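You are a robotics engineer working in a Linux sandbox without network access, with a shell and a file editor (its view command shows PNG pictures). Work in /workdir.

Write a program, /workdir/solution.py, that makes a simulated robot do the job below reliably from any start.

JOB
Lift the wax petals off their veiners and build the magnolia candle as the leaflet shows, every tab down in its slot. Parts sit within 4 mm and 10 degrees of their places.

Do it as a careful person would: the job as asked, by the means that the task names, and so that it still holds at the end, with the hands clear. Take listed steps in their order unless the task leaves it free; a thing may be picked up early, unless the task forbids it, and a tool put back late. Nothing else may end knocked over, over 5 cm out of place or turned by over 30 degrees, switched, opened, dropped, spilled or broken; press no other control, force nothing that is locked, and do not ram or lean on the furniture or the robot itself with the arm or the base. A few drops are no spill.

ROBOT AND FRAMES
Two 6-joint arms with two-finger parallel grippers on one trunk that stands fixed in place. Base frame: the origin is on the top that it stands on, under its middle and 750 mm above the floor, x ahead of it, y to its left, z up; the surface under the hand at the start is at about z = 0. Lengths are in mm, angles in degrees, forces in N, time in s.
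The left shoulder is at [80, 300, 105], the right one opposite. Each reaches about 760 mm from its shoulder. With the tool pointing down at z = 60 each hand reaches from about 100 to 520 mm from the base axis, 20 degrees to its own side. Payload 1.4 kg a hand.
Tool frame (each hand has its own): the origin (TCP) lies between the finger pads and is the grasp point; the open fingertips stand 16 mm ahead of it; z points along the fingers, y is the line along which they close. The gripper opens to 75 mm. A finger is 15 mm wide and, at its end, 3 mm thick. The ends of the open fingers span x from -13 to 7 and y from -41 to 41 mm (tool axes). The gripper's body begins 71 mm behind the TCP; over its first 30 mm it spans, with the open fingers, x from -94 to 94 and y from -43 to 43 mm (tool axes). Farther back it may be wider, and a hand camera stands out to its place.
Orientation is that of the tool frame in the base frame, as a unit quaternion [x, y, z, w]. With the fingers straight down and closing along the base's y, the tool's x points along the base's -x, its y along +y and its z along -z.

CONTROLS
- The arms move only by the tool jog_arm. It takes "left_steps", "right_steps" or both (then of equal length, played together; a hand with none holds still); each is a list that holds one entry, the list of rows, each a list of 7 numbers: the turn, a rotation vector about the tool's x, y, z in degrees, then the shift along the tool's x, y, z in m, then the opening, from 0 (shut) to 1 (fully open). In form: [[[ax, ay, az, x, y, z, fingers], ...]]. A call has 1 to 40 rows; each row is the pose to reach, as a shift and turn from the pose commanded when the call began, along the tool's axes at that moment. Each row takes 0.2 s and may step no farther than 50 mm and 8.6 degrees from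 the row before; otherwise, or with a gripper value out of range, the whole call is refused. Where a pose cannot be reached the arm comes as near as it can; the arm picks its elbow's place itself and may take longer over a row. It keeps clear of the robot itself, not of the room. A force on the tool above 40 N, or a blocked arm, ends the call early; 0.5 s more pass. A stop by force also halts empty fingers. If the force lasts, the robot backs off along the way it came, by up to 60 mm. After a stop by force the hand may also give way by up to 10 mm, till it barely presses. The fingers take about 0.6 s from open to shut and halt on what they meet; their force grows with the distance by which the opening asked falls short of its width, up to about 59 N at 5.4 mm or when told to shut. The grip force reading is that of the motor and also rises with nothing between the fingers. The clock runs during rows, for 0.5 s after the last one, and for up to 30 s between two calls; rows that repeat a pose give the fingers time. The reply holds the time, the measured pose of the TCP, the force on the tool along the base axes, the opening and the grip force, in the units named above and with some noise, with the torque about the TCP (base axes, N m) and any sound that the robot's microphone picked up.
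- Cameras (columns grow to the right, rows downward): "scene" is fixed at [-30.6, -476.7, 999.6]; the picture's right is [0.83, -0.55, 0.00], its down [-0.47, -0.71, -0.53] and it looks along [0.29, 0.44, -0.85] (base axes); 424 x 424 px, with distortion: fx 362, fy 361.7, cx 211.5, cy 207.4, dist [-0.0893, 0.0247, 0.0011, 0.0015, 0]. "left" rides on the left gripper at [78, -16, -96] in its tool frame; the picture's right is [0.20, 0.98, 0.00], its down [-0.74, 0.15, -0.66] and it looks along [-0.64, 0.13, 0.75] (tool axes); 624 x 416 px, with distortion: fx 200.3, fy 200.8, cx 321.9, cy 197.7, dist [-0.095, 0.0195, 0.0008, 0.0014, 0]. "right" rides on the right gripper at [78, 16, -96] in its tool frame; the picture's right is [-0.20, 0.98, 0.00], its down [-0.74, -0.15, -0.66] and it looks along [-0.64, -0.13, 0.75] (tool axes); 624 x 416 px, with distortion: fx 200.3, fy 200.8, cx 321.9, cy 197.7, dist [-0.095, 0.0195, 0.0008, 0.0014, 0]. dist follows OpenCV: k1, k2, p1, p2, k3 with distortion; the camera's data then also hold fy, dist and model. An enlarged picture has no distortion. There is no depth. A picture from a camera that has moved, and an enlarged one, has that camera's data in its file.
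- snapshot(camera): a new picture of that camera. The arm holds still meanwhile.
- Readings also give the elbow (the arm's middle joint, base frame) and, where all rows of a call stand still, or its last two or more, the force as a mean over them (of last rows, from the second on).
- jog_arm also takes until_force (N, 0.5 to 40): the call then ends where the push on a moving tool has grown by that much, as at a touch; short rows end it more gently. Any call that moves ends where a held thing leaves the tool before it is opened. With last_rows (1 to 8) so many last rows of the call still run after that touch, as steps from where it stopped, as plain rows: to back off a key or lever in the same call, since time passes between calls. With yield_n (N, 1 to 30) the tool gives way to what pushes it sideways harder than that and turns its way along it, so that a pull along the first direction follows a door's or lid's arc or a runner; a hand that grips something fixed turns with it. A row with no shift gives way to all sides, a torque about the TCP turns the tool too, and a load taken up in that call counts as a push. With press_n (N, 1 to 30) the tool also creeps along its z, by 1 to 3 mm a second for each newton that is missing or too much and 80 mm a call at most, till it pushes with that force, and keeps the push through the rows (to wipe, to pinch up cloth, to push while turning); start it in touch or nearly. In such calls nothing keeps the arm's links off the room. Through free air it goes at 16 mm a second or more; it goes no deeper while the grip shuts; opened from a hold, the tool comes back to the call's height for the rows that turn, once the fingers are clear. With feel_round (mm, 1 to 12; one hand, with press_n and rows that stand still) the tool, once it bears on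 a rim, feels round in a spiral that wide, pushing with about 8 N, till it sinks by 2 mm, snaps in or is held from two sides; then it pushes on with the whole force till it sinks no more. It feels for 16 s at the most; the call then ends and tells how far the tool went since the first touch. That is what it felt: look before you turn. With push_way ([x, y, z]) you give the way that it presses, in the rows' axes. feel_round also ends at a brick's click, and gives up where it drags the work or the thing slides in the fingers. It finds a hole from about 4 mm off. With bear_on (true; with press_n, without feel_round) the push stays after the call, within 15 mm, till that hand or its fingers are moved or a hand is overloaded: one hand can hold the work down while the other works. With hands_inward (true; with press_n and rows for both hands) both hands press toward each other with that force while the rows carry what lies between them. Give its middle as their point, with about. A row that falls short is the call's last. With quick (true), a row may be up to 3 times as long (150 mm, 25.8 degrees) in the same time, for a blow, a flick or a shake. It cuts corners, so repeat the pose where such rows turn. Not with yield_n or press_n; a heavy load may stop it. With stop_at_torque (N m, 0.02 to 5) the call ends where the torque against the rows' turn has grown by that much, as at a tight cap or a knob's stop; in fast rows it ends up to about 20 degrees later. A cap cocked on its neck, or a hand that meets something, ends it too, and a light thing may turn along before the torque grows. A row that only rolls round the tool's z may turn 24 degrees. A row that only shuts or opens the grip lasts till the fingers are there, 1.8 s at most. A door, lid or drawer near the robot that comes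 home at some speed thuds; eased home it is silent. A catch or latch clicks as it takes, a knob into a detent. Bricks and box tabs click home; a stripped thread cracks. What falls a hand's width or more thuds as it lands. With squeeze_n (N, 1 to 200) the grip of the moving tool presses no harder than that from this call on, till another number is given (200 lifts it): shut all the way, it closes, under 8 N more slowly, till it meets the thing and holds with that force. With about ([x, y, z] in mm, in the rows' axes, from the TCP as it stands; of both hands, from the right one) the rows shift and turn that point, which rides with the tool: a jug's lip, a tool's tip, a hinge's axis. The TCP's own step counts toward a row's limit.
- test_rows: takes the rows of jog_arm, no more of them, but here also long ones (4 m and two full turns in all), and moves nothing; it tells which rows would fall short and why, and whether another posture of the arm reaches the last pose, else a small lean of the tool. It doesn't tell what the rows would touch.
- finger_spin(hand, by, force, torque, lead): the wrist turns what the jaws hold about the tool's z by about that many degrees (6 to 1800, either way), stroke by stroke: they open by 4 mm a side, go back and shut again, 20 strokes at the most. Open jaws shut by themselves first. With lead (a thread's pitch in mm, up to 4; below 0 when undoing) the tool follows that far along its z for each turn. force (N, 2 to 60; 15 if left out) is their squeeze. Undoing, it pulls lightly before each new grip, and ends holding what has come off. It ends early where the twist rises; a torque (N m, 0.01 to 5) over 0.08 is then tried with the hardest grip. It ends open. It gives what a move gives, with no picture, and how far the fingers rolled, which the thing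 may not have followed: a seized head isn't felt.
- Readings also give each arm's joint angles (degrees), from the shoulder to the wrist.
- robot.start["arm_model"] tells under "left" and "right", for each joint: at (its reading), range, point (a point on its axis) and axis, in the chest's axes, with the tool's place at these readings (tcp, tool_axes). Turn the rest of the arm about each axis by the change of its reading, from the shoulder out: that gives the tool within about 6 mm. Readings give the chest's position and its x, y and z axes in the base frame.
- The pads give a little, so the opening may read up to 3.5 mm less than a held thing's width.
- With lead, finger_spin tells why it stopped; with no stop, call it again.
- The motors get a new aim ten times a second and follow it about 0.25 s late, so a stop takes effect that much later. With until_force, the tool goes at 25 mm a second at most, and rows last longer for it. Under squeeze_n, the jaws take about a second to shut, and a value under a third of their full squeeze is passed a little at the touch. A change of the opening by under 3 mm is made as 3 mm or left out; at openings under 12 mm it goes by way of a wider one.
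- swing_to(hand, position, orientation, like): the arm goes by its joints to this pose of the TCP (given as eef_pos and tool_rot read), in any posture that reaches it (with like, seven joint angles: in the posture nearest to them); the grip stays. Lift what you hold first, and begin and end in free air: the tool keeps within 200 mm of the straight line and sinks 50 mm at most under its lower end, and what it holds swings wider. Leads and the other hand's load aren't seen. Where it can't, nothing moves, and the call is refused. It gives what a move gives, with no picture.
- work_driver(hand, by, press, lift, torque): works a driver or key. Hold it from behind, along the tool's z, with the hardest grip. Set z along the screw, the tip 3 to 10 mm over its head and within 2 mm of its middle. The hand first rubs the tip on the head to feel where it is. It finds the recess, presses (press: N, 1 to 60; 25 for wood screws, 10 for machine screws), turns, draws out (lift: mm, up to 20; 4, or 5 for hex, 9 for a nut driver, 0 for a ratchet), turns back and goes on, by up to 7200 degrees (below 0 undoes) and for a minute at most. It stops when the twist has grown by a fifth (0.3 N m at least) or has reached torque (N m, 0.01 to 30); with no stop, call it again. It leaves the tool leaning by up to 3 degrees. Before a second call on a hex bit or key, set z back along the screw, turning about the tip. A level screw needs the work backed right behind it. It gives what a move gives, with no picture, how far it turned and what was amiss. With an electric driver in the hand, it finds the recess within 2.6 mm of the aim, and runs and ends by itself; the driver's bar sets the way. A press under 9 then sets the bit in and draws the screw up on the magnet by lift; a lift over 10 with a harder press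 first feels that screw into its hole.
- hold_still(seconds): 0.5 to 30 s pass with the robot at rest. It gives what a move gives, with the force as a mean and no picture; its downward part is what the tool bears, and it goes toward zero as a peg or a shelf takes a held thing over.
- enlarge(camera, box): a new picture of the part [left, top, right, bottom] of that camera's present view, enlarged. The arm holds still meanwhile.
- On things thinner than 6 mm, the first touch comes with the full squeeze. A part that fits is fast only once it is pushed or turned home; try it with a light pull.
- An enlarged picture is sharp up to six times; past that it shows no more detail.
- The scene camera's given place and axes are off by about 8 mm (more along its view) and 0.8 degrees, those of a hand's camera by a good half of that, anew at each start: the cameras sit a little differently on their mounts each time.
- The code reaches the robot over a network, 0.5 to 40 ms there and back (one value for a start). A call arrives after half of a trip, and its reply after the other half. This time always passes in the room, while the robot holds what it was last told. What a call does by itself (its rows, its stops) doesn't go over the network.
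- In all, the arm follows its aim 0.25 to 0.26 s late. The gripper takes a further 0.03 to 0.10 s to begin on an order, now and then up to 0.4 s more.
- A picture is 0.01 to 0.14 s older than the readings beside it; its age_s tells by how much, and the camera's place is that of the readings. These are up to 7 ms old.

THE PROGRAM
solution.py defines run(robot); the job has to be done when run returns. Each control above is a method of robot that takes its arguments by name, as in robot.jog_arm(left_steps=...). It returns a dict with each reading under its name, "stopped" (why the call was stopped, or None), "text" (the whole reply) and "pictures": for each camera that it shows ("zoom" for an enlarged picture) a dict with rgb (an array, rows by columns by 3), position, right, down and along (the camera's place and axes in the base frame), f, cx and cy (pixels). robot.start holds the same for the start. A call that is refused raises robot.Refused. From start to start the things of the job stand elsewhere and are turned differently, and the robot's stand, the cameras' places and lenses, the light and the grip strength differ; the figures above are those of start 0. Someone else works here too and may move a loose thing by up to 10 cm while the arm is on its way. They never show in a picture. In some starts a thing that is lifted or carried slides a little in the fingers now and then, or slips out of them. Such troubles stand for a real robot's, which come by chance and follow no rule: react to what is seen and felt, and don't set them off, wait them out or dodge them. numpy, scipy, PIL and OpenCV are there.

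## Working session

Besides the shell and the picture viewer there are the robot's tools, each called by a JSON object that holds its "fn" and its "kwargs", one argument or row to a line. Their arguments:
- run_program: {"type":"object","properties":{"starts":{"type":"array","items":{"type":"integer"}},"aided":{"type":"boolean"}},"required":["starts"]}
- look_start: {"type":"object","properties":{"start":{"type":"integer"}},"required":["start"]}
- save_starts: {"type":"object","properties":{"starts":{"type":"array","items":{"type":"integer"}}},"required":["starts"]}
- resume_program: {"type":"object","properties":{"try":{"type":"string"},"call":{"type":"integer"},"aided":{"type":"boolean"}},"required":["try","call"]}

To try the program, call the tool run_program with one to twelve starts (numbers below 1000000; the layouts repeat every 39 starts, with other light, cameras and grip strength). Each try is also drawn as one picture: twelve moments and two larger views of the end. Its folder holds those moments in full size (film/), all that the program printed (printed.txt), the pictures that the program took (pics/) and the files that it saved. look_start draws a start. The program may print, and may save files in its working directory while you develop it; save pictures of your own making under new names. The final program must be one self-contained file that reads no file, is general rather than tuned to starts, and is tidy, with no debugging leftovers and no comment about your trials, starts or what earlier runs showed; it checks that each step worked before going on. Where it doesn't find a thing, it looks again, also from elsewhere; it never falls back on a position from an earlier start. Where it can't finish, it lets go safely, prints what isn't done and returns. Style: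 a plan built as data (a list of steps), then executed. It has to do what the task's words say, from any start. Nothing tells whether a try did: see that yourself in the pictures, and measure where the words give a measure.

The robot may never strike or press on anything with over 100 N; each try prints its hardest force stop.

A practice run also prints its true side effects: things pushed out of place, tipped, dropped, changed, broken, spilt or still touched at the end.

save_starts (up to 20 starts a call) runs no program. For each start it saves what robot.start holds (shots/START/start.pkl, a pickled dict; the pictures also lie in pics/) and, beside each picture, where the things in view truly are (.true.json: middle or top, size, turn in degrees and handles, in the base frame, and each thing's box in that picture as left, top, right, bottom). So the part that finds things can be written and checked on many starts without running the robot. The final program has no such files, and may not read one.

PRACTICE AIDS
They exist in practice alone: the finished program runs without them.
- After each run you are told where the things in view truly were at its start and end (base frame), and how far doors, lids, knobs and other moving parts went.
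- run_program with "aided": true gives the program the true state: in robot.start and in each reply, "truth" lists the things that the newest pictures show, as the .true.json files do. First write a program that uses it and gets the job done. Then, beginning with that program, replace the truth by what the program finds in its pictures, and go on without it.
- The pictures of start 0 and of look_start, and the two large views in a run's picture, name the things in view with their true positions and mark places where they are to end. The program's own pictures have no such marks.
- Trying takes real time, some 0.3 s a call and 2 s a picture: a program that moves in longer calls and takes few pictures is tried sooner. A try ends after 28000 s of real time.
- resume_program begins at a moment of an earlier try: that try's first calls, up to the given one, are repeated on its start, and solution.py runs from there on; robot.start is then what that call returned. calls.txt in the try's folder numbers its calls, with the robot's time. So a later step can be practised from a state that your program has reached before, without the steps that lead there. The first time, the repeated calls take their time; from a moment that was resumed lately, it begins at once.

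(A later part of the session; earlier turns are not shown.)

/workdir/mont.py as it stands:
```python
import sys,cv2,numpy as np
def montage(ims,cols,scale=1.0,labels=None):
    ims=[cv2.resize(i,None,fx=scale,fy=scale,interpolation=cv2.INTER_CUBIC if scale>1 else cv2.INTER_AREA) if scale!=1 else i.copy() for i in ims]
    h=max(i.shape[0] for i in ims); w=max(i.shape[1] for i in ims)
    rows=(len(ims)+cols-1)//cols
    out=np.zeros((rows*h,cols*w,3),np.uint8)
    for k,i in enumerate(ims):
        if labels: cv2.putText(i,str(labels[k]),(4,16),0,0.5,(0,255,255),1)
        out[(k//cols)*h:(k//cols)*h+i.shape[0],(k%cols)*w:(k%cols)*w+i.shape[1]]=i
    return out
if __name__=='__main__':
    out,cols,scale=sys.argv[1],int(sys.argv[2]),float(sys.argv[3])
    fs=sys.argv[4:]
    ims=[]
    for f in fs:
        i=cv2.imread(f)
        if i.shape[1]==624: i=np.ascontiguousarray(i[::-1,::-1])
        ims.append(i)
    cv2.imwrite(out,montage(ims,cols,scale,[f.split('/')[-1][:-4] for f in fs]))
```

```bash
cd /workdir; cat parts/g_planning*
```

```text
# ---------------------------------------------------------------- grasps and moves

FINGER_TIP = FINGER[0, 0]
SLOT_DEPTH = 11.7
HOVER = 28.0
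SLOTS = {WHITE: OUTER_SLOTS, HEART: [CENTRE_HOLE], PINK: INNER_SLOTS}     # in the order of building
SPINS = {WHITE: np.eye(4)[None], PINK: np.eye(4)[None], HEART: pose(rot("z", np.arange(0, 360, 20)))}
PROPS = {WHITE: [(0, 0), (42, 0), (50, 0), (58, 0), (0, -32), (0, 32)],     # let go with this much more tilt, or roll,
         PINK: [(0, 0), (34, 0), (42, 0), (50, 0), (58, 0)], HEART: [(0, 0)]}       # it still falls back to rest
TIP_AIR = 0.8       # left between the fingertips and the table
LINE_OF_SIGHT = np.linspace([18, 0, -10], [74, 0, -90], 7)      # from near the fingertips to the hand's camera
WITHDRAWN = pose(at=-50 * UP)


def seat_of(kind, slot):
    """The pose, on the base, of a part whose tab is down in that slot."""
    return SLOTS[kind][slot] @ pose(at=-kind.foot - SLOT_DEPTH * UP)


def standing(kind, slot):
    """The same once it is let go and leans on the slot's outer wall."""
    lean = kind.seated_lean
    return SLOTS[kind][slot] @ pose(rot("y", lean), [-0.09 * lean, 0, -SLOT_DEPTH]) @ pose(at=-kind.foot)


@dataclass(eq=False)
class Grasp:
    pose: np.ndarray    # the tool in the part's frame
    width: float        # of the part between the pads
    opening: float      # on the way in
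    give: float         # how much higher it may be taken to spare the table
    cost: float
    for_slots: bool = True
    endwise: bool = False       # the fingers come and go along their length, not from above
    tab_axis: int = None        # of the part, if the fingers close along it on the tab

    def turned(self, spin):
        return replace(self, pose=spin @ self.pose)

    def as_held(self):
        """The grasp once the fingers are shut: they turn a tab square to their pads."""
        if self.tab_axis is None:
            return self
        normal, closing = np.eye(3)[self.tab_axis], self.pose[:3, 1]
        R = Rotation.from_rotvec(np.cross(closing, normal) * np.sign(closing @ normal)).as_matrix() @ self.pose[:3, :3]
        return replace(self, pose=pose(R, apply(self.pose, FINGER_TIP * UP) * (1 - normal) - FINGER_TIP * R[:, 2]))

    def way_out(self, tool):
        """The direction from which the open fingers come to this pose without brushing what lies between them."""
        if self.endwise:
            return -tool[:3, 2]
        return unit(UP - tool[:3, 1] * tool[2, 1])


PUSHING = Grasp(np.eye(4), 0, 14, 5, 3.0, False, endwise=True)      # from behind
DRAGGING = Grasp(np.eye(4), 0, 2, 5, 7.0, False, endwise=True)      # by the fingertips in a petal's hollow


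def tool_at(point, R, depth):
    return pose(R, point - R @ [0.5, 0, FINGER_TIP - depth])


def rim_grasps(kind, along, depths, leans, **sizes):
    """Across the blade by its two rims, with the camera over the tab or over the tip, in sight of one face."""
    rim = kind.body[:, 8:10].mean(1)
    point = np.array([np.interp(along, BLADE_RINGS, rim[:, 0]), 0, np.interp(along, BLADE_RINGS, rim[:, 2])])
    face, grasps = unit(np.cross(rim[-1] - rim[0], [0, 1, 0])), []
    for lean, spin in itertools.product(leans, (0, 180)):
        T = tool_at(point, rot("y", -lean) @ DOWN @ rot("z", spin), np.interp(lean, (-24, 16), depths))
        sight = abs(angle_between(apply(T, [78, 0, -96]) - kind.middle, face) - 90)
        if sight > 15:
            grasps.append(Grasp(T, cost=abs(lean) / 200 + max(24 - sight, 0) / 14, **sizes))
    return grasps


def tab_grasps(kind, height):
    """By the tab, to draw a petal whose rims are hemmed in out into the open."""
    R = rot("y", kind.rest_tilts[0])
    point = height * UP
    depth = R[2] @ point - (kind.mesh.vertices @ R[2]).min() - TIP_AIR
    grasps = []
    for (lean, spin), roll in itertools.product([(0, 180), (-15, 180), (-30, 180), (-28, 0)], (-20, 0, 20)):
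        level = rot("y", lean) @ DOWN @ rot("z", spin)
        corner = [6.7 if spin else -5.0, 0, FINGER_TIP]
        at = [depth * np.tan(np.radians(-lean - (0 if spin else 40))).clip(max=0), 0, -depth] - level @ corner
        at[2] += max(0, -depth - apply(pose(level, at), [-corner[0], 0, FINGER_TIP])[2])
        T = pose(R.T @ rot("x", roll), point) @ pose(level, at)
        grasps.append(Grasp(T, 10, 19, 5 if spin else 2, 1.5 + abs(roll) / 40, False, tab_axis=1))
    return grasps


def pinches(kind):
    """By the raised rim of a petal that leans on something."""
    blade = (kind.body[:, :9] + kind.body[:, :8:-1]) / 2
    ring, grasps = np.searchsorted(BLADE_RINGS, 0.5), []
    for rim, next_in in ((0, 1), (8, 7)):
        inward = unit(blade[ring, next_in] - blade[ring, rim])
        normal = unit(np.cross(inward, blade[ring + 2, next_in] - blade[ring - 2, next_in]))
        R = np.c_[np.cross(normal, inward), normal, inward]
        grasps += [Grasp(tool_at(blade[ring, rim], R @ rot("y", lean) @ rot("z", spin), 6), 3, 14, 1, 2, False, True)
                   for lean in (-36, -12, 12, 36) for spin in (0, 180)]
    return grasps


def overturned_grasps(kind):
    """By the tab that sticks up from an overturned petal: by its edges to shift it, by its faces to turn it over."""
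    steepest = kind.rest_tilts[-1]
    R = rot("y", -steepest)
    stances = [(-42, 0), (-20, 0), (-20, 180), (5, 0), (5, 180), (28, 180)]
    edges = [Grasp(tool_at(-6.5 * UP, R @ rot("x", roll) @ rot("y", lean) @ DOWN @ rot("z", spin), 3),
                   10, 22, 3, 0.3 + abs(roll) / 25, False, tab_axis=1)
             for (lean, spin), roll in itertools.product(stances, (-20, 0, 20))]
    faces = [Grasp(tool_at(-3.5 * UP, rot("y", steepest - tilt) @ rot("z", spin), 0),
                   3.6, 14, 5, 0.3, False, endwise=True, tab_axis=0)
             for tilt in kind.rest_tilts[1:] for spin in (-90, 90)]
    return edges + faces


GRASPS = {
    WHITE: rim_grasps(WHITE, 0.61, (7, 7), range(-8, 50, 8), width=54.5, opening=66, give=3.5)
    + tab_grasps(WHITE, -2.5) + pinches(WHITE) + overturned_grasps(WHITE),
    PINK: rim_grasps(PINK, 0.75, (8, 4), range(-38, 66, 6), width=38, opening=48, give=1.5)
    + tab_grasps(PINK, 0) + overturned_grasps(PINK),
    HEART: [Grasp(tool_at(17 * UP, rot("y", lean) @ DOWN, max(9 - abs(lean) / 15, 5)), 21, 38, 4, abs(lean) / 40)
            for lean in [*range(-60, 61, 15), -120, -90, 90, 120]]}


def hand_distance(points, width):
    """Least distance from the hand to points in the tool frame; below zero if one is inside it."""
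    x, y, z = np.moveaxis(points, -1, 0)
    back, front, inner, outer = (np.interp(-z, -FINGER[:, 0], column) for column in FINGER[:, 1:].T)
    y = abs(y) - width / 2
    finger = np.stack([np.maximum(0.76 * (back - x), x - front), np.maximum(inner - y, y - outer), z - FINGER_TIP], -1)
    palm = np.stack([abs(x) - 100, y - 30, z + 66], -1)
    return np.minimum(*(norm(np.maximum(d, 0)) + np.minimum(d.max(-1), 0) for d in (finger, palm))).min(-1)


def slot_clearances(kind, grip, width):
    """The hand's distance at a slot from the earlier layers, then from a part in each next slot round."""
    layers = list(SLOTS)[:list(SLOTS).index(kind)]
    below = [apply(standing(k, s), k.skin) for k in layers for s in range(len(SLOTS[k]))]
    groups = [np.concatenate([BASE.vertices] + below)]
    groups += [apply(standing(kind, s), kind.skin) for s in range(1, len(SLOTS[kind]))]
    view = inv(seat_of(kind, 0) @ grip)
    return np.array([hand_distance(apply(view, points), width) for points in groups])


@functools.cache
def clearances_of(kind):
    return np.array([slot_clearances(kind, grasp.pose, grasp.width + 5) - 99 * (not grasp.for_slots)
                     for grasp in GRASPS[kind]])


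def crowding(clearances, slot, taken):
    """Cost of working at a slot while those in the set taken are filled."""
    count = clearances.shape[-1]
    least = clearances[..., [0] + [(s - slot) % count for s in taken if s != slot]].min(-1)
    return np.where(least > 0.5, np.exp(-(least.clip(0.5) - 2) / 1.5), np.inf)


def surface(kind, T):
    return apply(T, np.r_[kind.skin, kind.tab.reshape(-1, 3), kind.tab.mean(1)])


def stamp(heights, kind, T):
    points = surface(kind, T)
    np.maximum.at(heights, cells(points), np.maximum(points[:, 2], 1))
    return heights


def room_under(kind, T):
    """How high anything under a part can reach: nothing is there if it lies flat on the table."""
    points, heights = surface(kind, T), np.full(CELLS, TALL, np.float32)
    flat = points[:, 2].min() < 6 and min(angle_between(T[2, :3], R[2]) for R in rot("y", kind.rest_tilts)) < 5
    np.minimum.at(heights, cells(points), 0 if flat or kind is HEART else np.maximum(points[:, 2] - 4, 0))
    return -widened(-heights, 4)


def above_table(T, grasp, floor=0.0):
    """How far the tool must be raised for its open fingertips to clear the table."""
    return np.maximum(floor + TIP_AIR - apply(T, finger_points(grasp.opening)[:16])[..., 2].min(-1), 0)


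def posture_cost(obstacles, tools, opening, rise, on_table):
    """Cost of holding the tool at each pose and rise mm over it; infinite where it can't be done."""
    arm = obstacles.arm
    q = arm.solve(tools)
    free = np.minimum(margin(q), margin(arm.solve(raised(tools, rise))))
    cost, can = np.full(free.shape, np.inf), free > 1.5
    reach = norm(tools[can][:, :2, 3] - [60, 300 * arm.side])
    total = np.exp(-(free[can] - 2) / 4) + np.maximum(reach - 430, 0) / 200
    fingers, palm = obstacles.hand_room(q[can], opening, obstacles.heights, obstacles.medium)
    total += 0.4 * np.maximum(8 - palm, 0) + np.select([palm < -4, palm < 3], [np.inf, 3])
    body = body_room(arm.side, q[can], opening)
    total += np.where(body < -3, np.inf, np.maximum(20 - body, 0) ** 2 / 100)
    if on_table:
        points, sight = apply(tools[can], finger_points(opening)), apply(tools[can], LINE_OF_SIGHT)
        near = [obstacles.above(heights, points) for heights in (obstacles.tight, obstacles.medium)]
        total += sum(weight * np.clip(-air, 0, 15) for weight, air in zip((0.6, 0.12, 0.03), [fingers] + near))
        total += np.where(fingers < -9, np.inf, 1.5 * (obstacles.above(obstacles.heights, sight) < 0))
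    cost[can] = total
    return cost


def table_cost(obstacles, kind, poses, grasp):
    """Cost of a grasp on a part at each pose, and the turn about its own axis that gives it."""
    tools = poses[:, None] @ SPINS[kind] @ grasp.pose
    lift = above_table(tools, grasp, np.minimum(apply(poses, kind.mesh.vertices)[..., 2].min(-1), 3)[:, None])
    cost = posture_cost(obstacles, raised(tools, lift), grasp.opening, 25, True)
    if grasp.endwise:
        cost += posture_cost(obstacles, tools @ WITHDRAWN, grasp.opening, 25, False)
    cost += np.where(lift > grasp.give, np.inf, 0.5 * (lift / grasp.give) ** 2)
    return cost.min(1), cost.argmin(1)


def sweeping_cost(obstacles, starts, strokes, opening):
    """Cost of the risk that the fingers brush something on these strokes, which would carry it along."""
    path = np.linspace(0, 1, 10)[:, None, None, None] * strokes[:, None] + apply(starts, finger_points(opening))
    return sum(np.clip(-obstacles.above(heights, path).min(0), 0, 15)
               for heights in (obstacles.heights, obstacles.tight)) * 0.7


def pushes(obstacles, kind, T, grasp):
    """Ways to make the SHOVES with a part at T: which of them each makes, its cost, the tool's start and its stroke."""
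    points = apply(T, np.r_[kind.skin[::5], kind.tab.mean(1)])
    middle = np.r_[apply(T, kind.middle)[:2], max(points[:, 2].min(), 0)]
    rootward = unit((T[:3, 3] - middle) * [1, 1, 0])
    own = Obstacles(obstacles.arm, stamp(obstacles.heights.copy(), kind, T))
    shoves = np.nonzero((unit(SHOVES) @ rootward > 0.8) | (grasp is PUSHING))[0]
    gaps, yaws = (13, 22) if grasp is PUSHING else (4, 10, 16), range(0, 360, 30)
    which, gap, lean, yaw = grid(shoves, gaps, range(13), yaws).T
    shifts = SHOVES[which.astype(int)]
    ways = unit(shifts)
    if grasp is PUSHING:
        along, across = (axis @ (middle - points).T for axis in (ways, np.cross(UP, ways)))
        tips = middle - ways * (np.where(abs(across) < 11, along, 0).max(1) + gap)[:, None] + 4 * UP
        strokes, cost = shifts + ways * (gap - 6)[:, None], gap / 100
    else:
        tips, strokes = middle + rootward * gap[:, None], shifts
        tips[:, 2] = widened(stamp(np.zeros(CELLS, np.float32), kind, T), 4)[cells(tips)] + 4
        cost = angle_between(ways, rootward) / 10
    slant = np.ceil(lean / 6)
    R = rot("z", 60 * lean + 30 * slant) @ rot("y", 20 * slant) @ DOWN @ rot("z", yaw)
    starts = pose(R, tips - R @ [0, 0, FINGER_TIP])
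    cost += posture_cost(own, starts, grasp.opening, 25, True) + grasp.cost + slant * 0.2
    cost[margin(own.arm.solve(starts @ pose(at=-HOVER * UP))) < 1.5] = np.inf
    for share in (0.5, 1):
        cost += posture_cost(obstacles, pose(at=share * strokes) @ starts, grasp.opening, 25, True) / 2
        overlap = (obstacles.tight[cells(points + share * shifts[:, None])] > 1).mean(1)
        cost += np.where(overlap < 0.2 + (obstacles.tight[cells(points)] > 1).mean(), 12 * overlap, np.inf)
    possible = cost < np.inf
    cost[possible] += sweeping_cost(obstacles, starts[possible], strokes[possible], grasp.opening)
    best = cost.reshape(-1, len(yaws)).argmin(1) + np.arange(0, len(cost), len(yaws))
    best = best[cost[best] < np.inf]
    return zip(which[best].astype(int), cost[best], starts[best], strokes[best])


def release_cost(obstacles, kind, rests, grasp):
    """Cost of leaving a held part on each resting place, and the pose in which to let it go."""
    level = rot("y", kind.rest_tilts[0])
    props = [level.T @ rot("x", roll) @ rot("y", tilt) @ level for tilt, roll in PROPS[kind]]
    poses = np.array([resting(kind, rests[:, :3, :3] @ prop, apply(rests, kind.middle)) for prop in props])
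    costs, spins = map(np.array, zip(*(table_cost(obstacles, kind, T, grasp) for T in poses)))
    costs += norm(PROPS[kind])[:, None] / 25
    best = costs.argmin(0), np.arange(len(rests))
    return costs[best], poses[best] @ SPINS[kind][spins[best]]


def slot_cost(obstacles, kind, base, grasp):
    """Cost of a grasp at each slot, apart from crowding, and the turn that gives it."""
    seats = base @ np.array([seat_of(kind, s) for s in range(len(SLOTS[kind]))])
    cost = posture_cost(obstacles, seats[:, None] @ SPINS[kind] @ grasp.pose, grasp.width + 5, 32, False)
    return cost.min(1), cost.argmin(1)


class Planner:
    """Finds the cheapest chain of moves that fills a kind's slots. A part that can't go straight to a slot
    is set down on the table, or stood in another slot, and taken anew. A move costs 1 and more for its risks."""

    def __init__(self, kind, base, rests, table_maps, flower_maps):
        self.kind, self.base, self.rests = kind, base, rests
        self.table_maps, self.flower_maps = table_maps, flower_maps
        self.grasps, self.slots = GRASPS[kind], range(len(SLOTS[kind]))
        self.at_rest = np.array([[table_cost(m, kind, rests, g)[0] for g in self.grasps] for m in table_maps.values()])
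        self.to_rest = np.array([[release_cost(m, kind, rests, g.as_held())[0] for g in self.grasps]
                                 for m in table_maps.values()])
        self.at_slot = np.array([[slot_cost(m, kind, base, g)[0] for g in self.grasps] for m in flower_maps.values()])
        self.taking = 1 + np.array([grasp.cost for grasp in self.grasps])
        self.sets = [frozenset(taken) for count in range(len(self.slots), -1, -1)
                     for taken in itertools.combinations(self.slots, count)]
        self.work = {taken: np.stack([self.at_slot[..., s] + crowding(clearances_of(kind), s, taken)
                                      for s in self.slots], -1) for taken in self.sets}
        self.to_finish = {taken: 0.0 if len(taken) == len(self.slots) else 200.0 for taken in self.sets}
        for taken in self.sets[1:] * 4:
            self.to_finish[taken] = min(self.to_finish[taken], self.adding(taken), self.restanding(taken)[0])

    def delivery(self, work, taken):
        """Cost of seating the held part in each slot and finishing from there."""
        return work + [np.inf if s in taken else self.to_finish[taken | {s}] for s in self.slots]

    def adding(self, taken):
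        return (self.at_rest.min(-1) + self.taking + self.delivery(self.work[taken], taken).min(-1)).min()

    def restanding(self, taken):
        """(cost, slot, costs by arm and grasp) of the best move of a seated part to another slot."""
        options = [(np.inf, None, None)]
        for slot in taken:
            work = self.work[taken - {slot}]
            onward = np.delete(self.delivery(work, taken - {slot}), slot, -1).min(-1, initial=np.inf)
            costs = work[..., slot] + self.taking + onward + 1
            options.append((costs.min(), slot, costs))
        return min(options, key=lambda option: option[0])

    def values(self, taken):
        """Cost to finish with a part in each arm and grasp, and with a part on each resting place."""
        in_hand = self.delivery(self.work[taken], taken).min(-1)
        for _ in range(4):
            resting_value = (self.at_rest + (self.taking + in_hand)[..., None]).min((0, 1))
            in_hand = np.minimum(in_hand, (self.to_rest + resting_value).min(-1))
        return in_hand, resting_value

    def destinations(self, arm, grasp, taken, missed):
        """(slot or None, pose) where a part held with this grasp could go, the best first."""
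        kind = self.kind
        to_slots, spins = slot_cost(self.flower_maps[arm], kind, self.base, grasp)
        clearances = slot_clearances(kind, grasp.pose, grasp.width + 5) - 99 * (not grasp.for_slots)
        to_slots = self.delivery(to_slots + [crowding(clearances, s, taken) for s in self.slots], taken)
        to_rests, releases = release_cost(self.table_maps[arm], kind, self.rests, grasp)
        poses = np.r_[[self.base @ seat_of(kind, s) @ SPINS[kind][spins[s]] for s in self.slots], releases]
        costs = np.r_[to_slots, to_rests + np.minimum(self.values(taken)[1], 400)]
        costs += sum(norm(apply(poses, kind.middle) - place) < 12 for place in missed) ** 2
        return [(int(k) if k in self.slots else None, poses[k]) for k in np.argsort(costs)[:25] if costs[k] < np.inf]
```

```bash
cd /workdir; sed -n 1,310p parts/i_building*
```

```text
# ---------------------------------------------------------------- handling the parts

SQUEEZE = 12.0
FLOWER_SHADOW = 215.0       # how far from its middle the finished flower can get in the hand's way
TOOL = np.eye(4)


def seating_error(kind, slot, T):
    """How far a part at T on the base stands above its seat, and lies off it in mm and in degrees."""
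    error = inv(standing(kind, slot)) @ T
    turn = angle_between(error[:3, 2], UP) if kind is HEART else np.degrees(norm(to_twist(error)[:3]))
    foot, middle = (apply(error, point) - point for point in (kind.foot, kind.middle))
    return foot[2], norm(middle), turn


def sits_well(part):
    height, shift, turn = seating_error(part.kind, part.slot, part.estimate.pose)
    return part.estimate.score > 0.3 and height < 2 and shift < 3.5 and turn < 7


def grasping_pose(kind, T, grasp, height=0.0):
    """The tool that far short of its grasp on a part at T, its fingertips clear of the table."""
    floor = min(apply(T, kind.mesh.vertices)[:, 2].min(), 3)
    tool = raised(T @ grasp.pose, above_table(T @ grasp.pose, grasp, floor))
    return pose(at=height * grasp.way_out(tool)) @ tool


@dataclass(eq=False)
class Reach:
    """A way to take a part or, with a stroke, to push it along the table."""
    cost: float
    part: Part
    arm: Arm
    grasp: Grasp
    stroke: np.ndarray = None


class Chooser(Workplace):
    """Decides which part to take next, and how."""

    def __init__(self, robot):
        super().__init__(robot)
        self.planner = None
        self.failures = []      # (the part's place, arm, tool pose) of each reach that came to nothing

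    def taken(self, kind):
        return frozenset(part.slot for part in self.seated(kind))

    def resting_places(self, kind):
        """Poses in which a part could be set down, on open table within reach."""
        heights = self.obstacles(self.arm).heights
        heights[disc(self.base[:3, 3], 90)] = TALL
        room = open_room(heights)
        spots, appeal = [], np.minimum(room, 70) - norm(CELL_CENTRES - self.base[:2, 3]) / 10
        appeal[(room < 48) | (CELL_CENTRES[..., 0] < 130)] = -np.inf
        while len(spots) < 12 and appeal.max() > -np.inf:
            spots.append(np.r_[CELL_CENTRES.reshape(-1, 2)[appeal.argmax()], 0])
            appeal[disc(spots[-1], 70)] = -np.inf
        R = np.concatenate([rot("z", np.arange(0, 360, 30 if tilt else 360)) @ rot("y", tilt)
                            for tilt in kind.rest_tilts[:2]])
        return np.concatenate([resting(kind, R, spot) for spot in spots])

    def replan(self, kind):
        self.planner = Planner(kind, self.base, self.resting_places(kind),
                               {arm: self.obstacles(arm, finished=True) for arm in self.arms},
                               {arm: self.obstacles(arm, self.seated()) for arm in self.arms})

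    def failures_at(self, part):
        place = apply(self.placed(part), part.kind.middle)
        return [(arm, tool) for spot, arm, tool in self.failures if norm(spot - place) < 25]

    def on_flower(self, part):
        return part.slot is None and norm(part.middle[:2] - self.base[:2, 3]) < 75 and part.middle[2] > 16

    def rating(self, reach):
        """A reach's cost: more for a change of arms or for being like a failed one, less if it frees the flower."""
        tool = self.placed(reach.part) @ reach.grasp.pose
        cost = reach.cost + 0.3 * (reach.arm is not self.arm) - 8 * self.on_flower(reach.part)
        for arm, failed in self.failures_at(reach.part):
            change = inv(failed) @ tool
            same_spot = norm(apply(change, FINGER_TIP * UP) - FINGER_TIP * UP) < 12 and abs(change[1, 1]) > 0.9
            same_posture = arm is reach.arm and np.trace(change[:3, :3]) > 2.8
            cost += 0.3 + 2 * same_spot + 2 * same_posture
        return cost

    def grasp_costs(self, part, poses, finished=False):
        """By arm, grasp and pose: the cost of that grasp on the part at that pose, and the turn that gives it."""
        maps = [self.obstacles(arm, [part], finished) for arm in self.arms]
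        table = np.array([[table_cost(m, part.kind, poses, grasp) for grasp in GRASPS[part.kind]] for m in maps])
        return table[:, :, 0], table[:, :, 1].astype(int)

    def hemmed_in(self, part):
        """Whether a loose part would be hard to take once the flower stands."""
        if norm(part.middle - self.base[:3, 3]) > FLOWER_SHADOW:
            return False
        own = [[grasp.cost] for grasp in GRASPS[part.kind]]
        now, later = ((self.grasp_costs(part, part.estimate.pose[None], finished)[0] + own).min()
                      for finished in (False, True))
        return later > max(1.5, min(now + 0.7, 20))

    def drawings(self, kind):
        """Ways to take a part out of its slot, if one sits badly or is better stood in another."""
        planner, taken = self.planner, self.taken(kind)
        cost, slot, costs = planner.restanding(taken)
        for part in self.seated(kind):
            if not sits_well(part):
                cost, slot = -np.inf, part.slot
                costs = planner.work[taken - {slot}][..., slot] + planner.taking
        if not cost < planner.adding(taken) - 0.01:
            return []
        part = next(part for part in self.seated(kind) if part.slot == slot)
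        return [Reach(costs[a, g], part, arm,
                      grasp.turned(SPINS[kind][slot_cost(planner.flower_maps[arm], kind, self.base, grasp)[1][slot]]))
                for a, arm in enumerate(self.arms) for g, grasp in enumerate(GRASPS[kind])]

    def takings(self, part, onward):
        costs, spins = (table[..., 0] for table in self.grasp_costs(part, part.estimate.pose[None]))
        return [Reach(costs[a, g] + onward[a, g], part, arm, grasp.turned(SPINS[part.kind][spins[a, g]]))
                for a, arm in enumerate(self.arms) for g, grasp in enumerate(GRASPS[part.kind])]

    def pushings(self, part, onward):
        """Ways to push a part to where it is easier to take, or at least toward the open table."""
        T, reaches = part.estimate.pose, []
        ends = pose(at=SHOVES) @ (T if part.kind is HEART else come_to_rest(part.kind, T))
        afterwards = (self.grasp_costs(part, ends)[0] + onward[..., None]).min((0, 1))
        to_go = lambda places: norm(places[..., None, :2] - self.planner.rests[:, :2, 3]).min(-1)
        astray = (to_go(part.middle + SHOVES) - to_go(part.middle)) / 20
        afterwards = np.minimum(afterwards + astray / 4, onward.min() + 13 + astray) + part.pushed
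        hollow_up = part.kind is not HEART and angle_between(T[2, :3], rot("y", part.kind.rest_tilts[0])[2]) < 10
        for arm, grasp in itertools.product(self.arms, [PUSHING, DRAGGING] if hollow_up else [PUSHING]):
            obstacles = self.obstacles(arm, [part])
            cramped = np.maximum(60 - open_room(obstacles.heights)[cells(part.middle + SHOVES)], 0) / 25
            reaches += [Reach(cost + afterwards[k] + cramped[k], part, arm, grasp.turned(inv(T) @ start), stroke)
                        for k, cost, start, stroke in pushes(obstacles, part.kind, T, grasp)]
        return reaches

    def choose(self, kind, parts):
        """The cheapest reach, for one of these loose parts or for a seated one, to which there is a free way."""
        self.replan(kind)
        onward = self.planner.taking + np.minimum(self.planner.values(self.taken(kind))[0], 400)
        fallen = any(map(self.on_flower, parts))
        reaches = [] if fallen else self.drawings(kind)
        if not reaches:
            reaches = [reach for part in parts for reach in self.takings(part, onward)]
            if fallen or min(map(self.rating, reaches), default=0) > onward.min() + PUSHING.cost:
                reaches += [reach for part in parts for reach in self.pushings(part, onward)]
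        unlike = {}
        for reach in sorted((reach for reach in reaches if reach.cost < np.inf), key=self.rating):
            unlike.setdefault((reach.part, reach.arm, reach.grasp.pose.round(2).tobytes()), reach)
        for reach in list(unlike.values())[:80]:
            tools = [grasping_pose(kind, self.placed(reach.part), reach.grasp, height) for height in (HOVER, 0)]
            tools += [] if reach.stroke is None else [pose(at=reach.stroke) @ tools[-1]]
            if self.reachable(reach.arm, tools, reach.grasp.opening):
                return reach
        for part in parts:
            part.inspected = False
        raise Setback(f"no {kind.name} can be taken")


class Builder(Chooser):
    """Takes parts, carries them and seats them."""

    def __init__(self, robot):
        super().__init__(robot)
        self.grasp = None                   # the one meant for the part in hand
        self.flower = self.target = None    # the base as the hand sees it, and the seat aimed at on it
        self.missed = []                    # places that the part in hand didn't get to
        self.base_in_doubt = self.flower_in_doubt = False
        self.unfound = dict.fromkeys(SLOTS, 0)      # parts whose search can wait until the others are seated

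    def take_stock(self, kind):
        """Makes sure that every part of a kind is found, and that the loose ones have been looked at closely."""
        if self.flower_in_doubt and self.seated():
            self.review(self.seated())
        self.flower_in_doubt = False
        wanted = lambda: self.missing(kind) > (self.unfound[kind] if self.loose(kind) else 0)
        for _ in range(3):
            if wanted():
                self.search(kind)
            for part in [part for part in self.loose(kind) if not part.inspected]:
                self.inspect(part, twice=bool(self.failures_at(part)))
            for part in list(filter(self.on_flower, self.loose(kind))):
                self.assign_slot(part)
            if not wanted() and all(part.inspected for part in self.loose(kind)):
                break
        self.unfound[kind] = self.missing(kind)

    def assign_slot(self, part):
        """Takes a part that was found on the flower for seated, if its tab is in a free slot."""
        kind, T = part.kind, inv(self.base) @ part.estimate.pose
        for slot in set(range(len(SLOTS[kind]))) - self.taken(kind):
            height, shift, turn = seating_error(kind, slot, T)
            if height < 9 and shift < 12 and turn < 15:
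                part.slot, part.estimate.pose, part.inspected = slot, T, False
                return self.review([part])

    def fetch(self, kind, parts):
        """Takes a part in hand, or only pushes one to where it can be taken."""
        reach = self.choose(kind, parts)
        part, T = reach.part, self.placed(reach.part)
        self.failures.append((apply(T, kind.middle), reach.arm, T @ reach.grasp.pose))
        self.use(reach.arm)
        if part.slot is not None:
            self.draw_out(part, reach.grasp)
        elif reach.stroke is None:
            self.approach(part, reach.grasp)
            self.close_on(part, reach.grasp, part.estimate.pose)
        else:
            self.approach(part, reach.grasp)
            part.pushed += 1
            return (self.push if reach.grasp.opening == PUSHING.opening else self.drag)(part, reach.stroke)
        self.failures.pop()

    def approach(self, part, grasp):
        """Lowers the open fingers to their place at a loose part, measuring it anew on the way."""
        arm = self.arm
        tool = lambda height: grasping_pose(part.kind, part.estimate.pose, grasp, height)
        part.inspected = False
        arm.set_fingers(grasp.opening)
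        self.travel(arm.solve(tool(HOVER)))
        self.measure(part, 2, 3, 0.28)
        arm.move(TOOL, tool(9))
        arm.expect(TOOL, tool(9), 8)
        arm.settle(TOOL, tool(9), [3, 3, 3, 2, 2, 3], tries=2)
        self.measure(part, 0.4, 0.9, 0.1)
        arm.move(TOOL, tool(0))
        arm.expect(TOOL, tool(0), 8)
        arm.settle(TOOL, tool(0), [2, 2, 2, 1.2, 1.2, 0.7], tries=4)
        arm.expect(TOOL, tool(0), 6 if grasp.tab_axis == 1 else 3.5)

    def push(self, part, stroke):
        arm = self.arm
        path = pose(at=np.outer([0.25, 0.5, 0.75, 1, 1 - 5 / norm(stroke)], stroke)) @ arm.tool()
        for tool in path:
            arm.move(TOOL, tool, pace=4)
            arm.expect(TOOL, tool, 8)
        part.estimate.pose = pose(at=stroke - 10 * unit(stroke)) @ part.estimate.pose
        self.rise(pace=7)

    def drag(self, part, stroke):
        arm = self.arm
        for shares in (np.zeros(14), [0, 0, 0, 0.25, 0.5, 0.75, 1]):
            path = arm.solve(pose(at=np.outer(shares, stroke)) @ arm.tool())
            arm.follow(list(path), pace=5, rest=0, press_n=2, push_way=(-arm.tool()[2, :3]).tolist())
            arm.synchronise()
        part.estimate.pose = pose(at=0.7 * stroke) @ part.estimate.pose
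        self.rise(pace=7)

    def draw_out(self, part, grasp):
        arm = self.arm
        self.flower = guess(self.base, 1, 2.5, BASE_MIDDLE)
        arm.set_fingers(grasp.width + 7)
        self.travel(arm.solve(raised(self.placed(part) @ grasp.pose, HOVER)))
        for height in (12, 4, 0):
            self.see_flower(apply(self.flower.pose @ part.estimate.pose, part.kind.mesh.vertices))
            goal = raised(self.flower.pose @ part.estimate.pose @ grasp.pose, height)
            arm.move(TOOL, goal)
            arm.settle(TOOL, goal, [1.5, 1.5, 1.5, 0.7, 0.7, 1])
        self.close_on(part, grasp, self.flower.pose @ part.estimate.pose)

    def close_on(self, part, grasp, T):
        """Shuts the fingers on a part at T, lifts it and measures how it is held."""
        arm = self.arm
        self.grasp = replace(grasp, pose=inv(T) @ arm.tool()).as_held()
        self.grip = guess(inv(self.grasp.pose), 2, 1.5, part.kind.middle)
        arm.set_fingers(0, squeeze_n=SQUEEZE)
        if self.slipped() or not -5 < arm.width - grasp.width < (3 if grasp.for_slots else 7):
            raise Setback(f"the fingers missed the {part.kind.name}")
        self.parts.remove(part)
        self.held, self.missed, part.pushed = part, [], 0
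        arm.follow(self.obstacles(arm).lifted(arm.q, HOVER, self.load()), pace=7)
        self.see_held(close_view(arm, apply(arm.tool(), self.load()), 14), part.kind.mesh, 6, self.bodies())

    def slipped(self):
        return self.arm.width < 0.45 * self.grasp.width

    def see_held(self, picture, mesh, degrees, others):
        """Measures the held part, which should have moved between the pads by no more than about that much."""
        arm, kind = self.arm, self.held.kind
        if self.slipped():
            raise Setback(f"the {kind.name} has slipped from the fingers")
        cover, best = cover_for(kind, picture, others), None
        for swing, slack in [(0, degrees)] + [(swing, 10) for swing in (0, -14, 14, -28, 28, -45, 45)]:
            prior = Estimate(pose(rot("y", swing), [0, 0, 10]) @ pose(at=[0, 0, -10]) @ self.grip.pose, self.grip.cov)
            prior = prior.loosened([slack / 2, slack, slack / 2], slack / 3, inv(prior.pose)[:3, 3])
            prior.pose = arm.tool() @ prior.pose
            fit = track(picture, [(mesh, TOOL)], prior, cover, search_steps(slack))
            best = fit if best is None or fit.score > max(best.score + 0.12, 0.45) else best
            if best.score > 0.6:
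                break
        if best.score < 0.3:
            raise Setback(f"the {kind.name} can't be made out between the fingers")
        self.grip = Estimate(inv(arm.tool()) @ best.pose, best.cov, best.score)

    def crowns(self, but=None):
        return [(part.kind.crown, self.flower.pose @ part.estimate.pose) for part in self.seated() if part is not but]

    def see_flower(self, also):
        """Measures the base by its own edges and by the parts in it, in a picture that also shows these points."""
        arm, flower = self.arm, self.flower
        rim = apply(flower.pose, rot("z", np.arange(0, 360, 45))[:, :, 0] * 50 + BASE_MIDDLE)
        picture = close_view(arm, np.r_[rim, also], 8)
        others = [(part.kind.crown, flower.pose @ part.estimate.pose) for part in self.seated() if not sits_well(part)]
        fit = track(picture, self.flower_body(), flower.loosened(0.4, 1, BASE_MIDDLE),
                    cover_of(picture, others + self.in_hand()), search_steps(3 * (flower.score == 0)))
        if fit.score < 0.25:
            self.base_in_doubt = True
            raise Setback("the flower can't be made out")
```

```bash
cd /workdir; sed -n 311,600p parts/i_building*; cat runs/067_start37/printed.txt | head -60; ls runs/067_start37; ls runs/067_start37/pics | tail -30
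```

```text
        self.flower = fit
        self.shift_base(fit.pose, 0.1 * (fit.score > 0.4))
        return picture

    def flower_body(self):
        return BASE_BODY + [(part.kind.crown, part.estimate.pose) for part in self.seated() if sits_well(part)]

    def shift_base(self, T, share):
        """The base stands loose: takes it to have gone that share of the way along the table to T."""
        change = inv(self.base) @ T
        shift = apply(change, BASE_MIDDLE) * [1, 1, 0]
        self.base = self.base @ pose(rot("z", share * heading(change)), share * shift)

    def refind_base(self):
        """Looks for the flower from above, as it may have been moved."""
        middle, body = apply(self.base, BASE_MIDDLE), self.flower_body()
        for aside in ((-40, 0), (0, 90), (0, -90)):
            self.view(middle, (240, 300), aside)
            for spot in [middle] + lime_spots(wide_view(self.arm))[:3]:
                picture = close_view(self.arm, spot, 110)
                cover = cover_of(picture, self.in_hand())
                starts = [guess(self.base, 1, 2.5, BASE_MIDDLE)]
                starts += [guess(T, 2, 3, BASE_MIDDLE) for T in find_base(picture, spot).pose @ FIFTHS]
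                fit = max((track(picture, body, start, cover, search_steps(3)) for start in starts),
                          key=lambda fit: fit.score - abs(heading(inv(self.base) @ fit.pose)) / 2000)
                if fit.score > 0.45:
                    self.shift_base(fit.pose, 1)
                    return self.replan(self.planner.kind)

    def deliver(self, for_slots=True):
        """Takes the held part to the best slot or resting place to which there is a free way, or else back."""
        arm, kind = self.arm, self.held.kind
        for_slots = for_slots and self.grasp.for_slots and len(self.missed) < 4
        grasp = replace(self.grasp, pose=inv(self.grip.pose), width=arm.width, give=8, for_slots=for_slots)
        for slot, goal in self.planner.destinations(arm, grasp, self.taken(kind), self.missed):
            if self.reachable(arm, raised(goal @ grasp.pose, [HOVER, 1]), arm.width):
                self.missed.append(apply(goal, kind.middle))
                return self.set_down(goal, grasp) if slot is None else self.insert(slot, goal)
        slot, origin = self.held.slot, self.placed(self.held)
        self.failures += [(apply(origin, kind.middle), arm, origin @ self.grasp.pose)] * 3
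        if slot is None:
            self.set_down(origin, grasp)
        else:
            self.insert(slot, self.planner.base @ seat_of(kind, slot))

    def set_down(self, goal, grasp):
        arm, kind = self.arm, self.held.kind
        tool = raised(goal @ grasp.pose, max(1.0, above_table(goal @ grasp.pose, grasp)))
        self.travel(arm.solve(raised(goal @ grasp.pose, HOVER)))
        arm.move(TOOL, tool, pace=6)
        arm.settle(TOOL, tool, [3, 3, 3, 3, 3, 0.8], tries=3)
        self.let_go(grasp.opening, guess(goal, 8, 4, kind.middle), None)
        if grasp.endwise:
            arm.move(TOOL, tool @ WITHDRAWN, pace=4)
        self.rise(pace=7)

    def let_go(self, opening, estimate, slot):
        part, self.held = self.held, None
        part.estimate, part.slot = estimate, slot
        self.parts.append(part)
        self.arm.set_fingers(opening)

    def rise(self, pace):
        arm = self.arm
        arm.follow(self.obstacles(arm).lifted(arm.q, HOVER, self.load()), pace)

    def foot(self):
        """The end of the held part's tab, in the tool frame."""
        return self.grip.pose @ pose(at=self.held.kind.foot)

    def over_mouth(self, height, outward=0.0):
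        return self.flower.pose @ self.target @ pose(at=self.held.kind.foot + [outward, 0, SLOT_DEPTH + height])

    def height(self):
        """Of the tab's end over the slot's mouth."""
        return (inv(self.over_mouth(0)) @ self.arm.tool() @ self.foot())[2, 3]

    def look(self, mesh):
        picture = self.see_flower(apply(self.arm.tool(), self.load()))
        self.see_held(picture, mesh, 2, self.crowns())
        return picture

    def tab_shows(self, picture):
        """Whether the end of the held part's tab is in sight, as it can't be in a slot."""
        kind, T = self.held.kind, self.arm.tool() @ self.grip.pose
        end = apply(T, kind.foot + grid([0], [-3, 0, 3], [1, 2.5]))
        end = end[picture.lookup(cover_of(picture, self.crowns() + [(kind.crown, T)]), end) > 1000]
        return len(end) > 3 and picture.lookup(likeness(picture, kind), end).mean() > 0.5

    def insert(self, slot, seat):
        """Lines the tab up over the slot by sight, enters it, pushes it to the bottom and lets go."""
        arm, part = self.arm, self.held
        self.flower, self.target = guess(self.base, 1, 2.5, BASE_MIDDLE), inv(self.planner.base) @ seat
        q = arm.solve(raised(self.base @ self.target @ inv(self.grip.pose), HOVER))
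        self.travel(([q] + self.obstacles(arm).lifted(q, 40 * bool(self.seated()), self.load()))[-1])
        for height in (16, 4)[not self.seated():]:
            self.look(part.kind.mesh)
            arm.move(self.foot(), self.over_mouth(height))
        if not any(self.enter(outward) for outward in (0, 0.8, -0.8)):
            raise Setback(f"the {part.kind.name} didn't enter its slot")
        self.push_home()
        self.let_go(arm.width + 6, Estimate(inv(self.flower.pose) @ arm.tool() @ self.grip.pose, self.grip.cov), slot)
        self.rise(pace=7)
        if self.check_seated([part]):
            self.review([part])

    def enter(self, outward):
        """Lines the tab up and lowers it by the shoulder alone, which keeps it on course; says whether it went in."""
        arm, kind, tolerance = self.arm, self.held.kind, np.array([1.5, 1.5, 2, 0.45, 0.45, 1.2])
        for attempt in range(5):
            self.look(kind.mesh)
            rate = arm.rates(self.foot())[3:, 1]
            start = pose(at=rate * np.clip(self.height(), 2.5, 5) / rate[2]) @ self.over_mouth(0, outward)
            if (abs(arm.miss(self.foot(), start)) <= tolerance * (1.3 + 0.2 * attempt)).all():
                break
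            arm.settle(self.foot(), start, tolerance)
        arm.follow([arm.q - np.eye(6)[1] * (self.height() + 4) / rate[2]], pace=3, rest=1)
        self.look(kind.crown)
        if -2.8 < self.height() < -0.6:
            arm.move(self.foot(), self.over_mouth(-6), pace=3)
            self.look(kind.crown)
        if self.height() > -2.8:
            arm.move(self.foot(), self.over_mouth(4, outward), pace=4)
            return False
        return True

    def push_home(self):
        kind = self.held.kind
        for beyond, left in ((1, 1), (1.5, 1.2), (2.5, 1.8), (3.5, 2.5)):
            self.arm.move(self.foot(), self.over_mouth(-SLOT_DEPTH - beyond), pace=3)
            picture = self.look(kind.crown)
            if self.height() < left - SLOT_DEPTH:
                if self.tab_shows(picture):
                    raise Setback(f"the {kind.name} has gone down beside its slot")
                return
        raise Setback(f"the {kind.name} won't go down in its slot")

    def check_seated(self, parts):
        """Measures how these parts stand on the base; returns those that aren't seen to sit well."""
        picture = self.see_flower(np.concatenate([apply(self.flower.pose @ part.estimate.pose, part.kind.mesh.vertices)
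                                                  for part in parts]))
        for part in parts:
            kind, cover = part.kind, cover_of(picture, self.crowns(part))
            priors = [guess(self.flower.pose @ standing(kind, part.slot), 1.5, 0.7, kind.foot),
                      guess(self.flower.pose @ part.estimate.pose, 5, 2.5, kind.foot)]
            near, far = (track(picture, [(kind.crown, TOOL)], prior, cover, search_steps(3)) for prior in priors)
            fit = far if far.score > max(near.score + 0.12, 0.45) else near
            part.estimate = Estimate(inv(self.flower.pose) @ fit.pose, fit.cov, fit.score)
            if sits_well(part):
                part.estimate.pose = standing(kind, part.slot)
        return [part for part in parts if not sits_well(part)]

    def review(self, parts):
        """Looks at seated parts from several sides until each is seen to sit well; forgets those that are gone."""
        best = {part: Estimate(part.estimate.pose, part.estimate.cov) for part in parts}
        for aside in ((-60, 0), (0, 90), (0, -90)):
            self.view(apply(self.base, BASE_MIDDLE), (200, 250, 300), aside)
            self.flower = guess(self.base, 1, 2.5, BASE_MIDDLE)
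            parts = self.check_seated(parts)
            best = {part: max(best[part], part.estimate, key=lambda fit: fit.score) for part in parts}
            if not parts:
                return
        for part in parts:
            part.estimate = best[part]
            if part.estimate.score < 0.3:
                self.parts.remove(part)

    def seat(self, kind, count):
        """Moves parts of this kind until that many of them sit well in their slots."""
        for _ in range(8):
            if not self.held:
                if len(self.seated(kind)) >= count and all(map(sits_well, self.seated(kind))):
                    return
                self.take_stock(kind)
                self.fetch(kind, self.loose(kind))
            if self.held:
                self.deliver(for_slots=self.held.kind is kind)
        raise Setback(f"the {kind.name} is still not seated")

    def make_room(self, kind):
        """Moves the parts of a kind that the flower would hem in out into the open, or the last white one to a slot."""
        for _ in range(8):
            if not self.held:
                self.take_stock(kind)
                parts = list(filter(self.hemmed_in, self.loose(kind)))
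                if not parts:
                    return
                self.fetch(kind, parts)
            if self.held:
                self.deliver(for_slots=self.held.kind is WHITE and not any(map(self.hemmed_in, self.loose())))

    def check_layers(self, *kinds):
        """Looks the flower over, and seats anew what has come out of place."""
        if not self.held:
            self.review(self.seated())
        for kind in sorted(kinds, key=lambda kind: not (self.held and self.held.kind is kind)):
            self.seat(kind, len(SLOTS[kind]))

    def back_off(self):
        """After a setback: gives up a hold that has failed, and takes the hand up into free air."""
        arm, self.flower_in_doubt = self.arm, True
        if self.held:
            arm.set_fingers(0)
            self.held = None if self.slipped() else self.held
        if not self.held and arm.opening == 0:
            arm.set_fingers(self.grasp.opening)
        self.edge_away()
        self.rise(pace=10)
        if self.base_in_doubt:
            self.base_in_doubt = False
            self.refind_base()

    def clear_hands(self):
        if self.held:
            self.deliver(for_slots=False)
        self.park()


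# ---------------------------------------------------------------- the plan

@dataclass
class Step:
    name: str
    action: object
    arguments: tuple = ()
    tries: int = 3
    needed: bool = True


def seating_steps(kind):
    total = len(SLOTS[kind])
    return [Step(f"seat {kind.name} {count} of {total}", Builder.seat, (kind, count), tries=16)
            for count in range(1, total + 1)]


PLAN = [
    Step("fold the arms out of the way", Builder.fold_arms),
    Step("find the flower base", Builder.locate_base),
    Step("calibrate the nearer arm", Builder.calibrate_arm, (0,)),
    Step("calibrate the farther arm", Builder.calibrate_arm, (1,)),
    Step("survey the farther arm's side", Builder.survey, (1,)),
    Step("survey the nearer arm's side", Builder.survey, (0,)),
    *(Step(f"move any {kind.name} out of the flower's way", Builder.make_room, (kind,), tries=5, needed=False)
      for kind in (PINK, HEART, WHITE)),
    *seating_steps(WHITE),
    Step("check the white petals", Builder.check_layers, (WHITE,), tries=8),
    *seating_steps(HEART),
    *seating_steps(PINK),
    Step("check the whole flower", Builder.check_layers, (WHITE, HEART, PINK), tries=8),
]
BACK_OFF = Step("back off", Builder.back_off)
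FINISH = Step("put down what is held and take the hands clear", Builder.clear_hands, tries=5)


def carry_out(builder, step):
    """Tries a step until it works; says whether it did."""
    for attempt in range(step.tries):
        try:
            if attempt:
                builder.back_off()
            step.action(builder, *step.arguments)
            return True
        except (Setback, builder.arm.robot.Refused, ValueError) as setback:     # ValueError: a fit that broke down
            print(f"{step.name}: {setback}")
    return False


def run(robot):
    builder, not_done = Builder(robot), []
    for done, step in enumerate(PLAN):
        if not carry_out(builder, step):
            carry_out(builder, BACK_OFF)
            if step.needed:
                not_done = PLAN[done:]
                break
    if not carry_out(builder, FINISH):
        not_done.append(FINISH)
    print("Not done: " + "; ".join(step.name for step in not_done) if not_done else "The magnolia candle is built.")
seat white petal 5 of 5: something is in the left hand's way
seat white petal 5 of 5: something is in the left hand's way
seat pink petal 5 of 5: the right arm stopped short: stopped in row 11 (right hand): the held thing left the tool; the commanded pose is now the measured one
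seat pink petal 5 of 5: no pink petal can be taken
seat pink petal 5 of 5: no pink petal can be taken
seat pink petal 5 of 5: no pink petal can be taken
seat pink petal 5 of 5: no pink petal can be taken
seat pink petal 5 of 5: no pink petal can be taken
seat pink petal 5 of 5: no pink petal can be taken
seat pink petal 5 of 5: no pink petal can be taken
seat pink petal 5 of 5: no pink petal can be taken
seat pink petal 5 of 5: no pink petal can be taken
seat pink petal 5 of 5: no pink petal can be taken
seat pink petal 5 of 5: no pink petal can be taken
seat pink petal 5 of 5: no pink petal can be taken
seat pink petal 5 of 5: no pink petal can be taken
seat pink petal 5 of 5: no pink petal can be taken
seat pink petal 5 of 5: no pink petal can be taken
Not done: seat pink petal 5 of 5; check the whole flower
calls.txt
film
film.png
pics
printed.txt
solution.py
879_zoom.json
879_zoom.png
882_zoom.json
882_zoom.png
884_zoom.json
884_zoom.png
886_zoom.json
886_zoom.png
889_zoom.json
889_zoom.png
891_zoom.json
891_zoom.png
894_zoom.json
894_zoom.png
897_zoom.json
897_zoom.png
901_zoom.json
901_zoom.png
903_zoom.json
903_zoom.png
908_zoom.json
908_zoom.png
911_zoom.json
911_zoom.png
913_zoom.json
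913_zoom.png
918_zoom.json
918_zoom.png
920_zoom.json
920_zoom.png
```

```bash
cd /workdir; cat exp/mont.py; python3 exp/mont.py 067_start37 903 908 911 913 918 920; ls -t v | head -3; tail -50 runs/067_start37/calls.txt | cut -c1-170
```

```text
import sys,glob,cv2,numpy as np
run=sys.argv[1]; calls=sys.argv[2:]
ims=[]
for c in calls:
    f=glob.glob(f'/workdir/runs/{run}/pics/{int(c):03d}_*.png')
    if not f: print('none',c); continue
    im=cv2.imread(f[0]); im=cv2.resize(im,(624,416)); cv2.putText(im,c,(5,20),0,0.7,(0,0,255),2); ims.append(im)
cols=min(3,len(ims))
while len(ims)%cols: ims.append(ims[0]*0)
cv2.imwrite('/workdir/v/s.png',np.vstack([np.hstack(ims[i:i+cols]) for i in range(0,len(ims),cols)]))
s.png
m.png
a.png
814 1469.5 s enlarge
815 1477.8 s jog_arm
816 1481.7 s jog_arm
817 1481.8 s enlarge
818 1485.8 s jog_arm
819 1485.8 s enlarge
820 1487.8 s jog_arm
821 1487.8 s enlarge
822 1496.0 s jog_arm
823 1499.4 s jog_arm
824 1499.5 s enlarge
825 1503.6 s jog_arm
826 1503.6 s enlarge
827 1507.9 s jog_arm
828 1507.9 s enlarge
829 1516.9 s jog_arm
830 1519.6 s jog_arm
831 1519.7 s enlarge
832 1522.6 s jog_arm
833 1522.6 s enlarge
834 1526.0 s jog_arm
835 1526.0 s enlarge
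836 1531.1 s jog_arm
837 1532.6 s jog_arm
838 1532.7 s enlarge
839 1541.3 s jog_arm
840 1546.2 s jog_arm
841 1548.4 s jog_arm
842 1548.4 s enlarge
843 1552.2 s jog_arm
844 1552.3 s enlarge
845 1556.6 s jog_arm
846 1557.4 s swing_to
847 1562.2 s jog_arm
848 1565.3 s jog_arm
849 1565.3 s enlarge
850 1573.9 s jog_arm
851 1578.0 s jog_arm
852 1578.0 s enlarge
853 1582.1 s jog_arm
854 1582.2 s enlarge
855 1587.1 s jog_arm
856 1588.0 s jog_arm
857 1588.7 s swing_to
858 1592.9 s jog_arm
859 1592.9 s enlarge
860 1596.7 s jog_arm
861 1596.7 s enlarge
862 1605.5 s jog_arm
863 1608.6 s jog_arm
```

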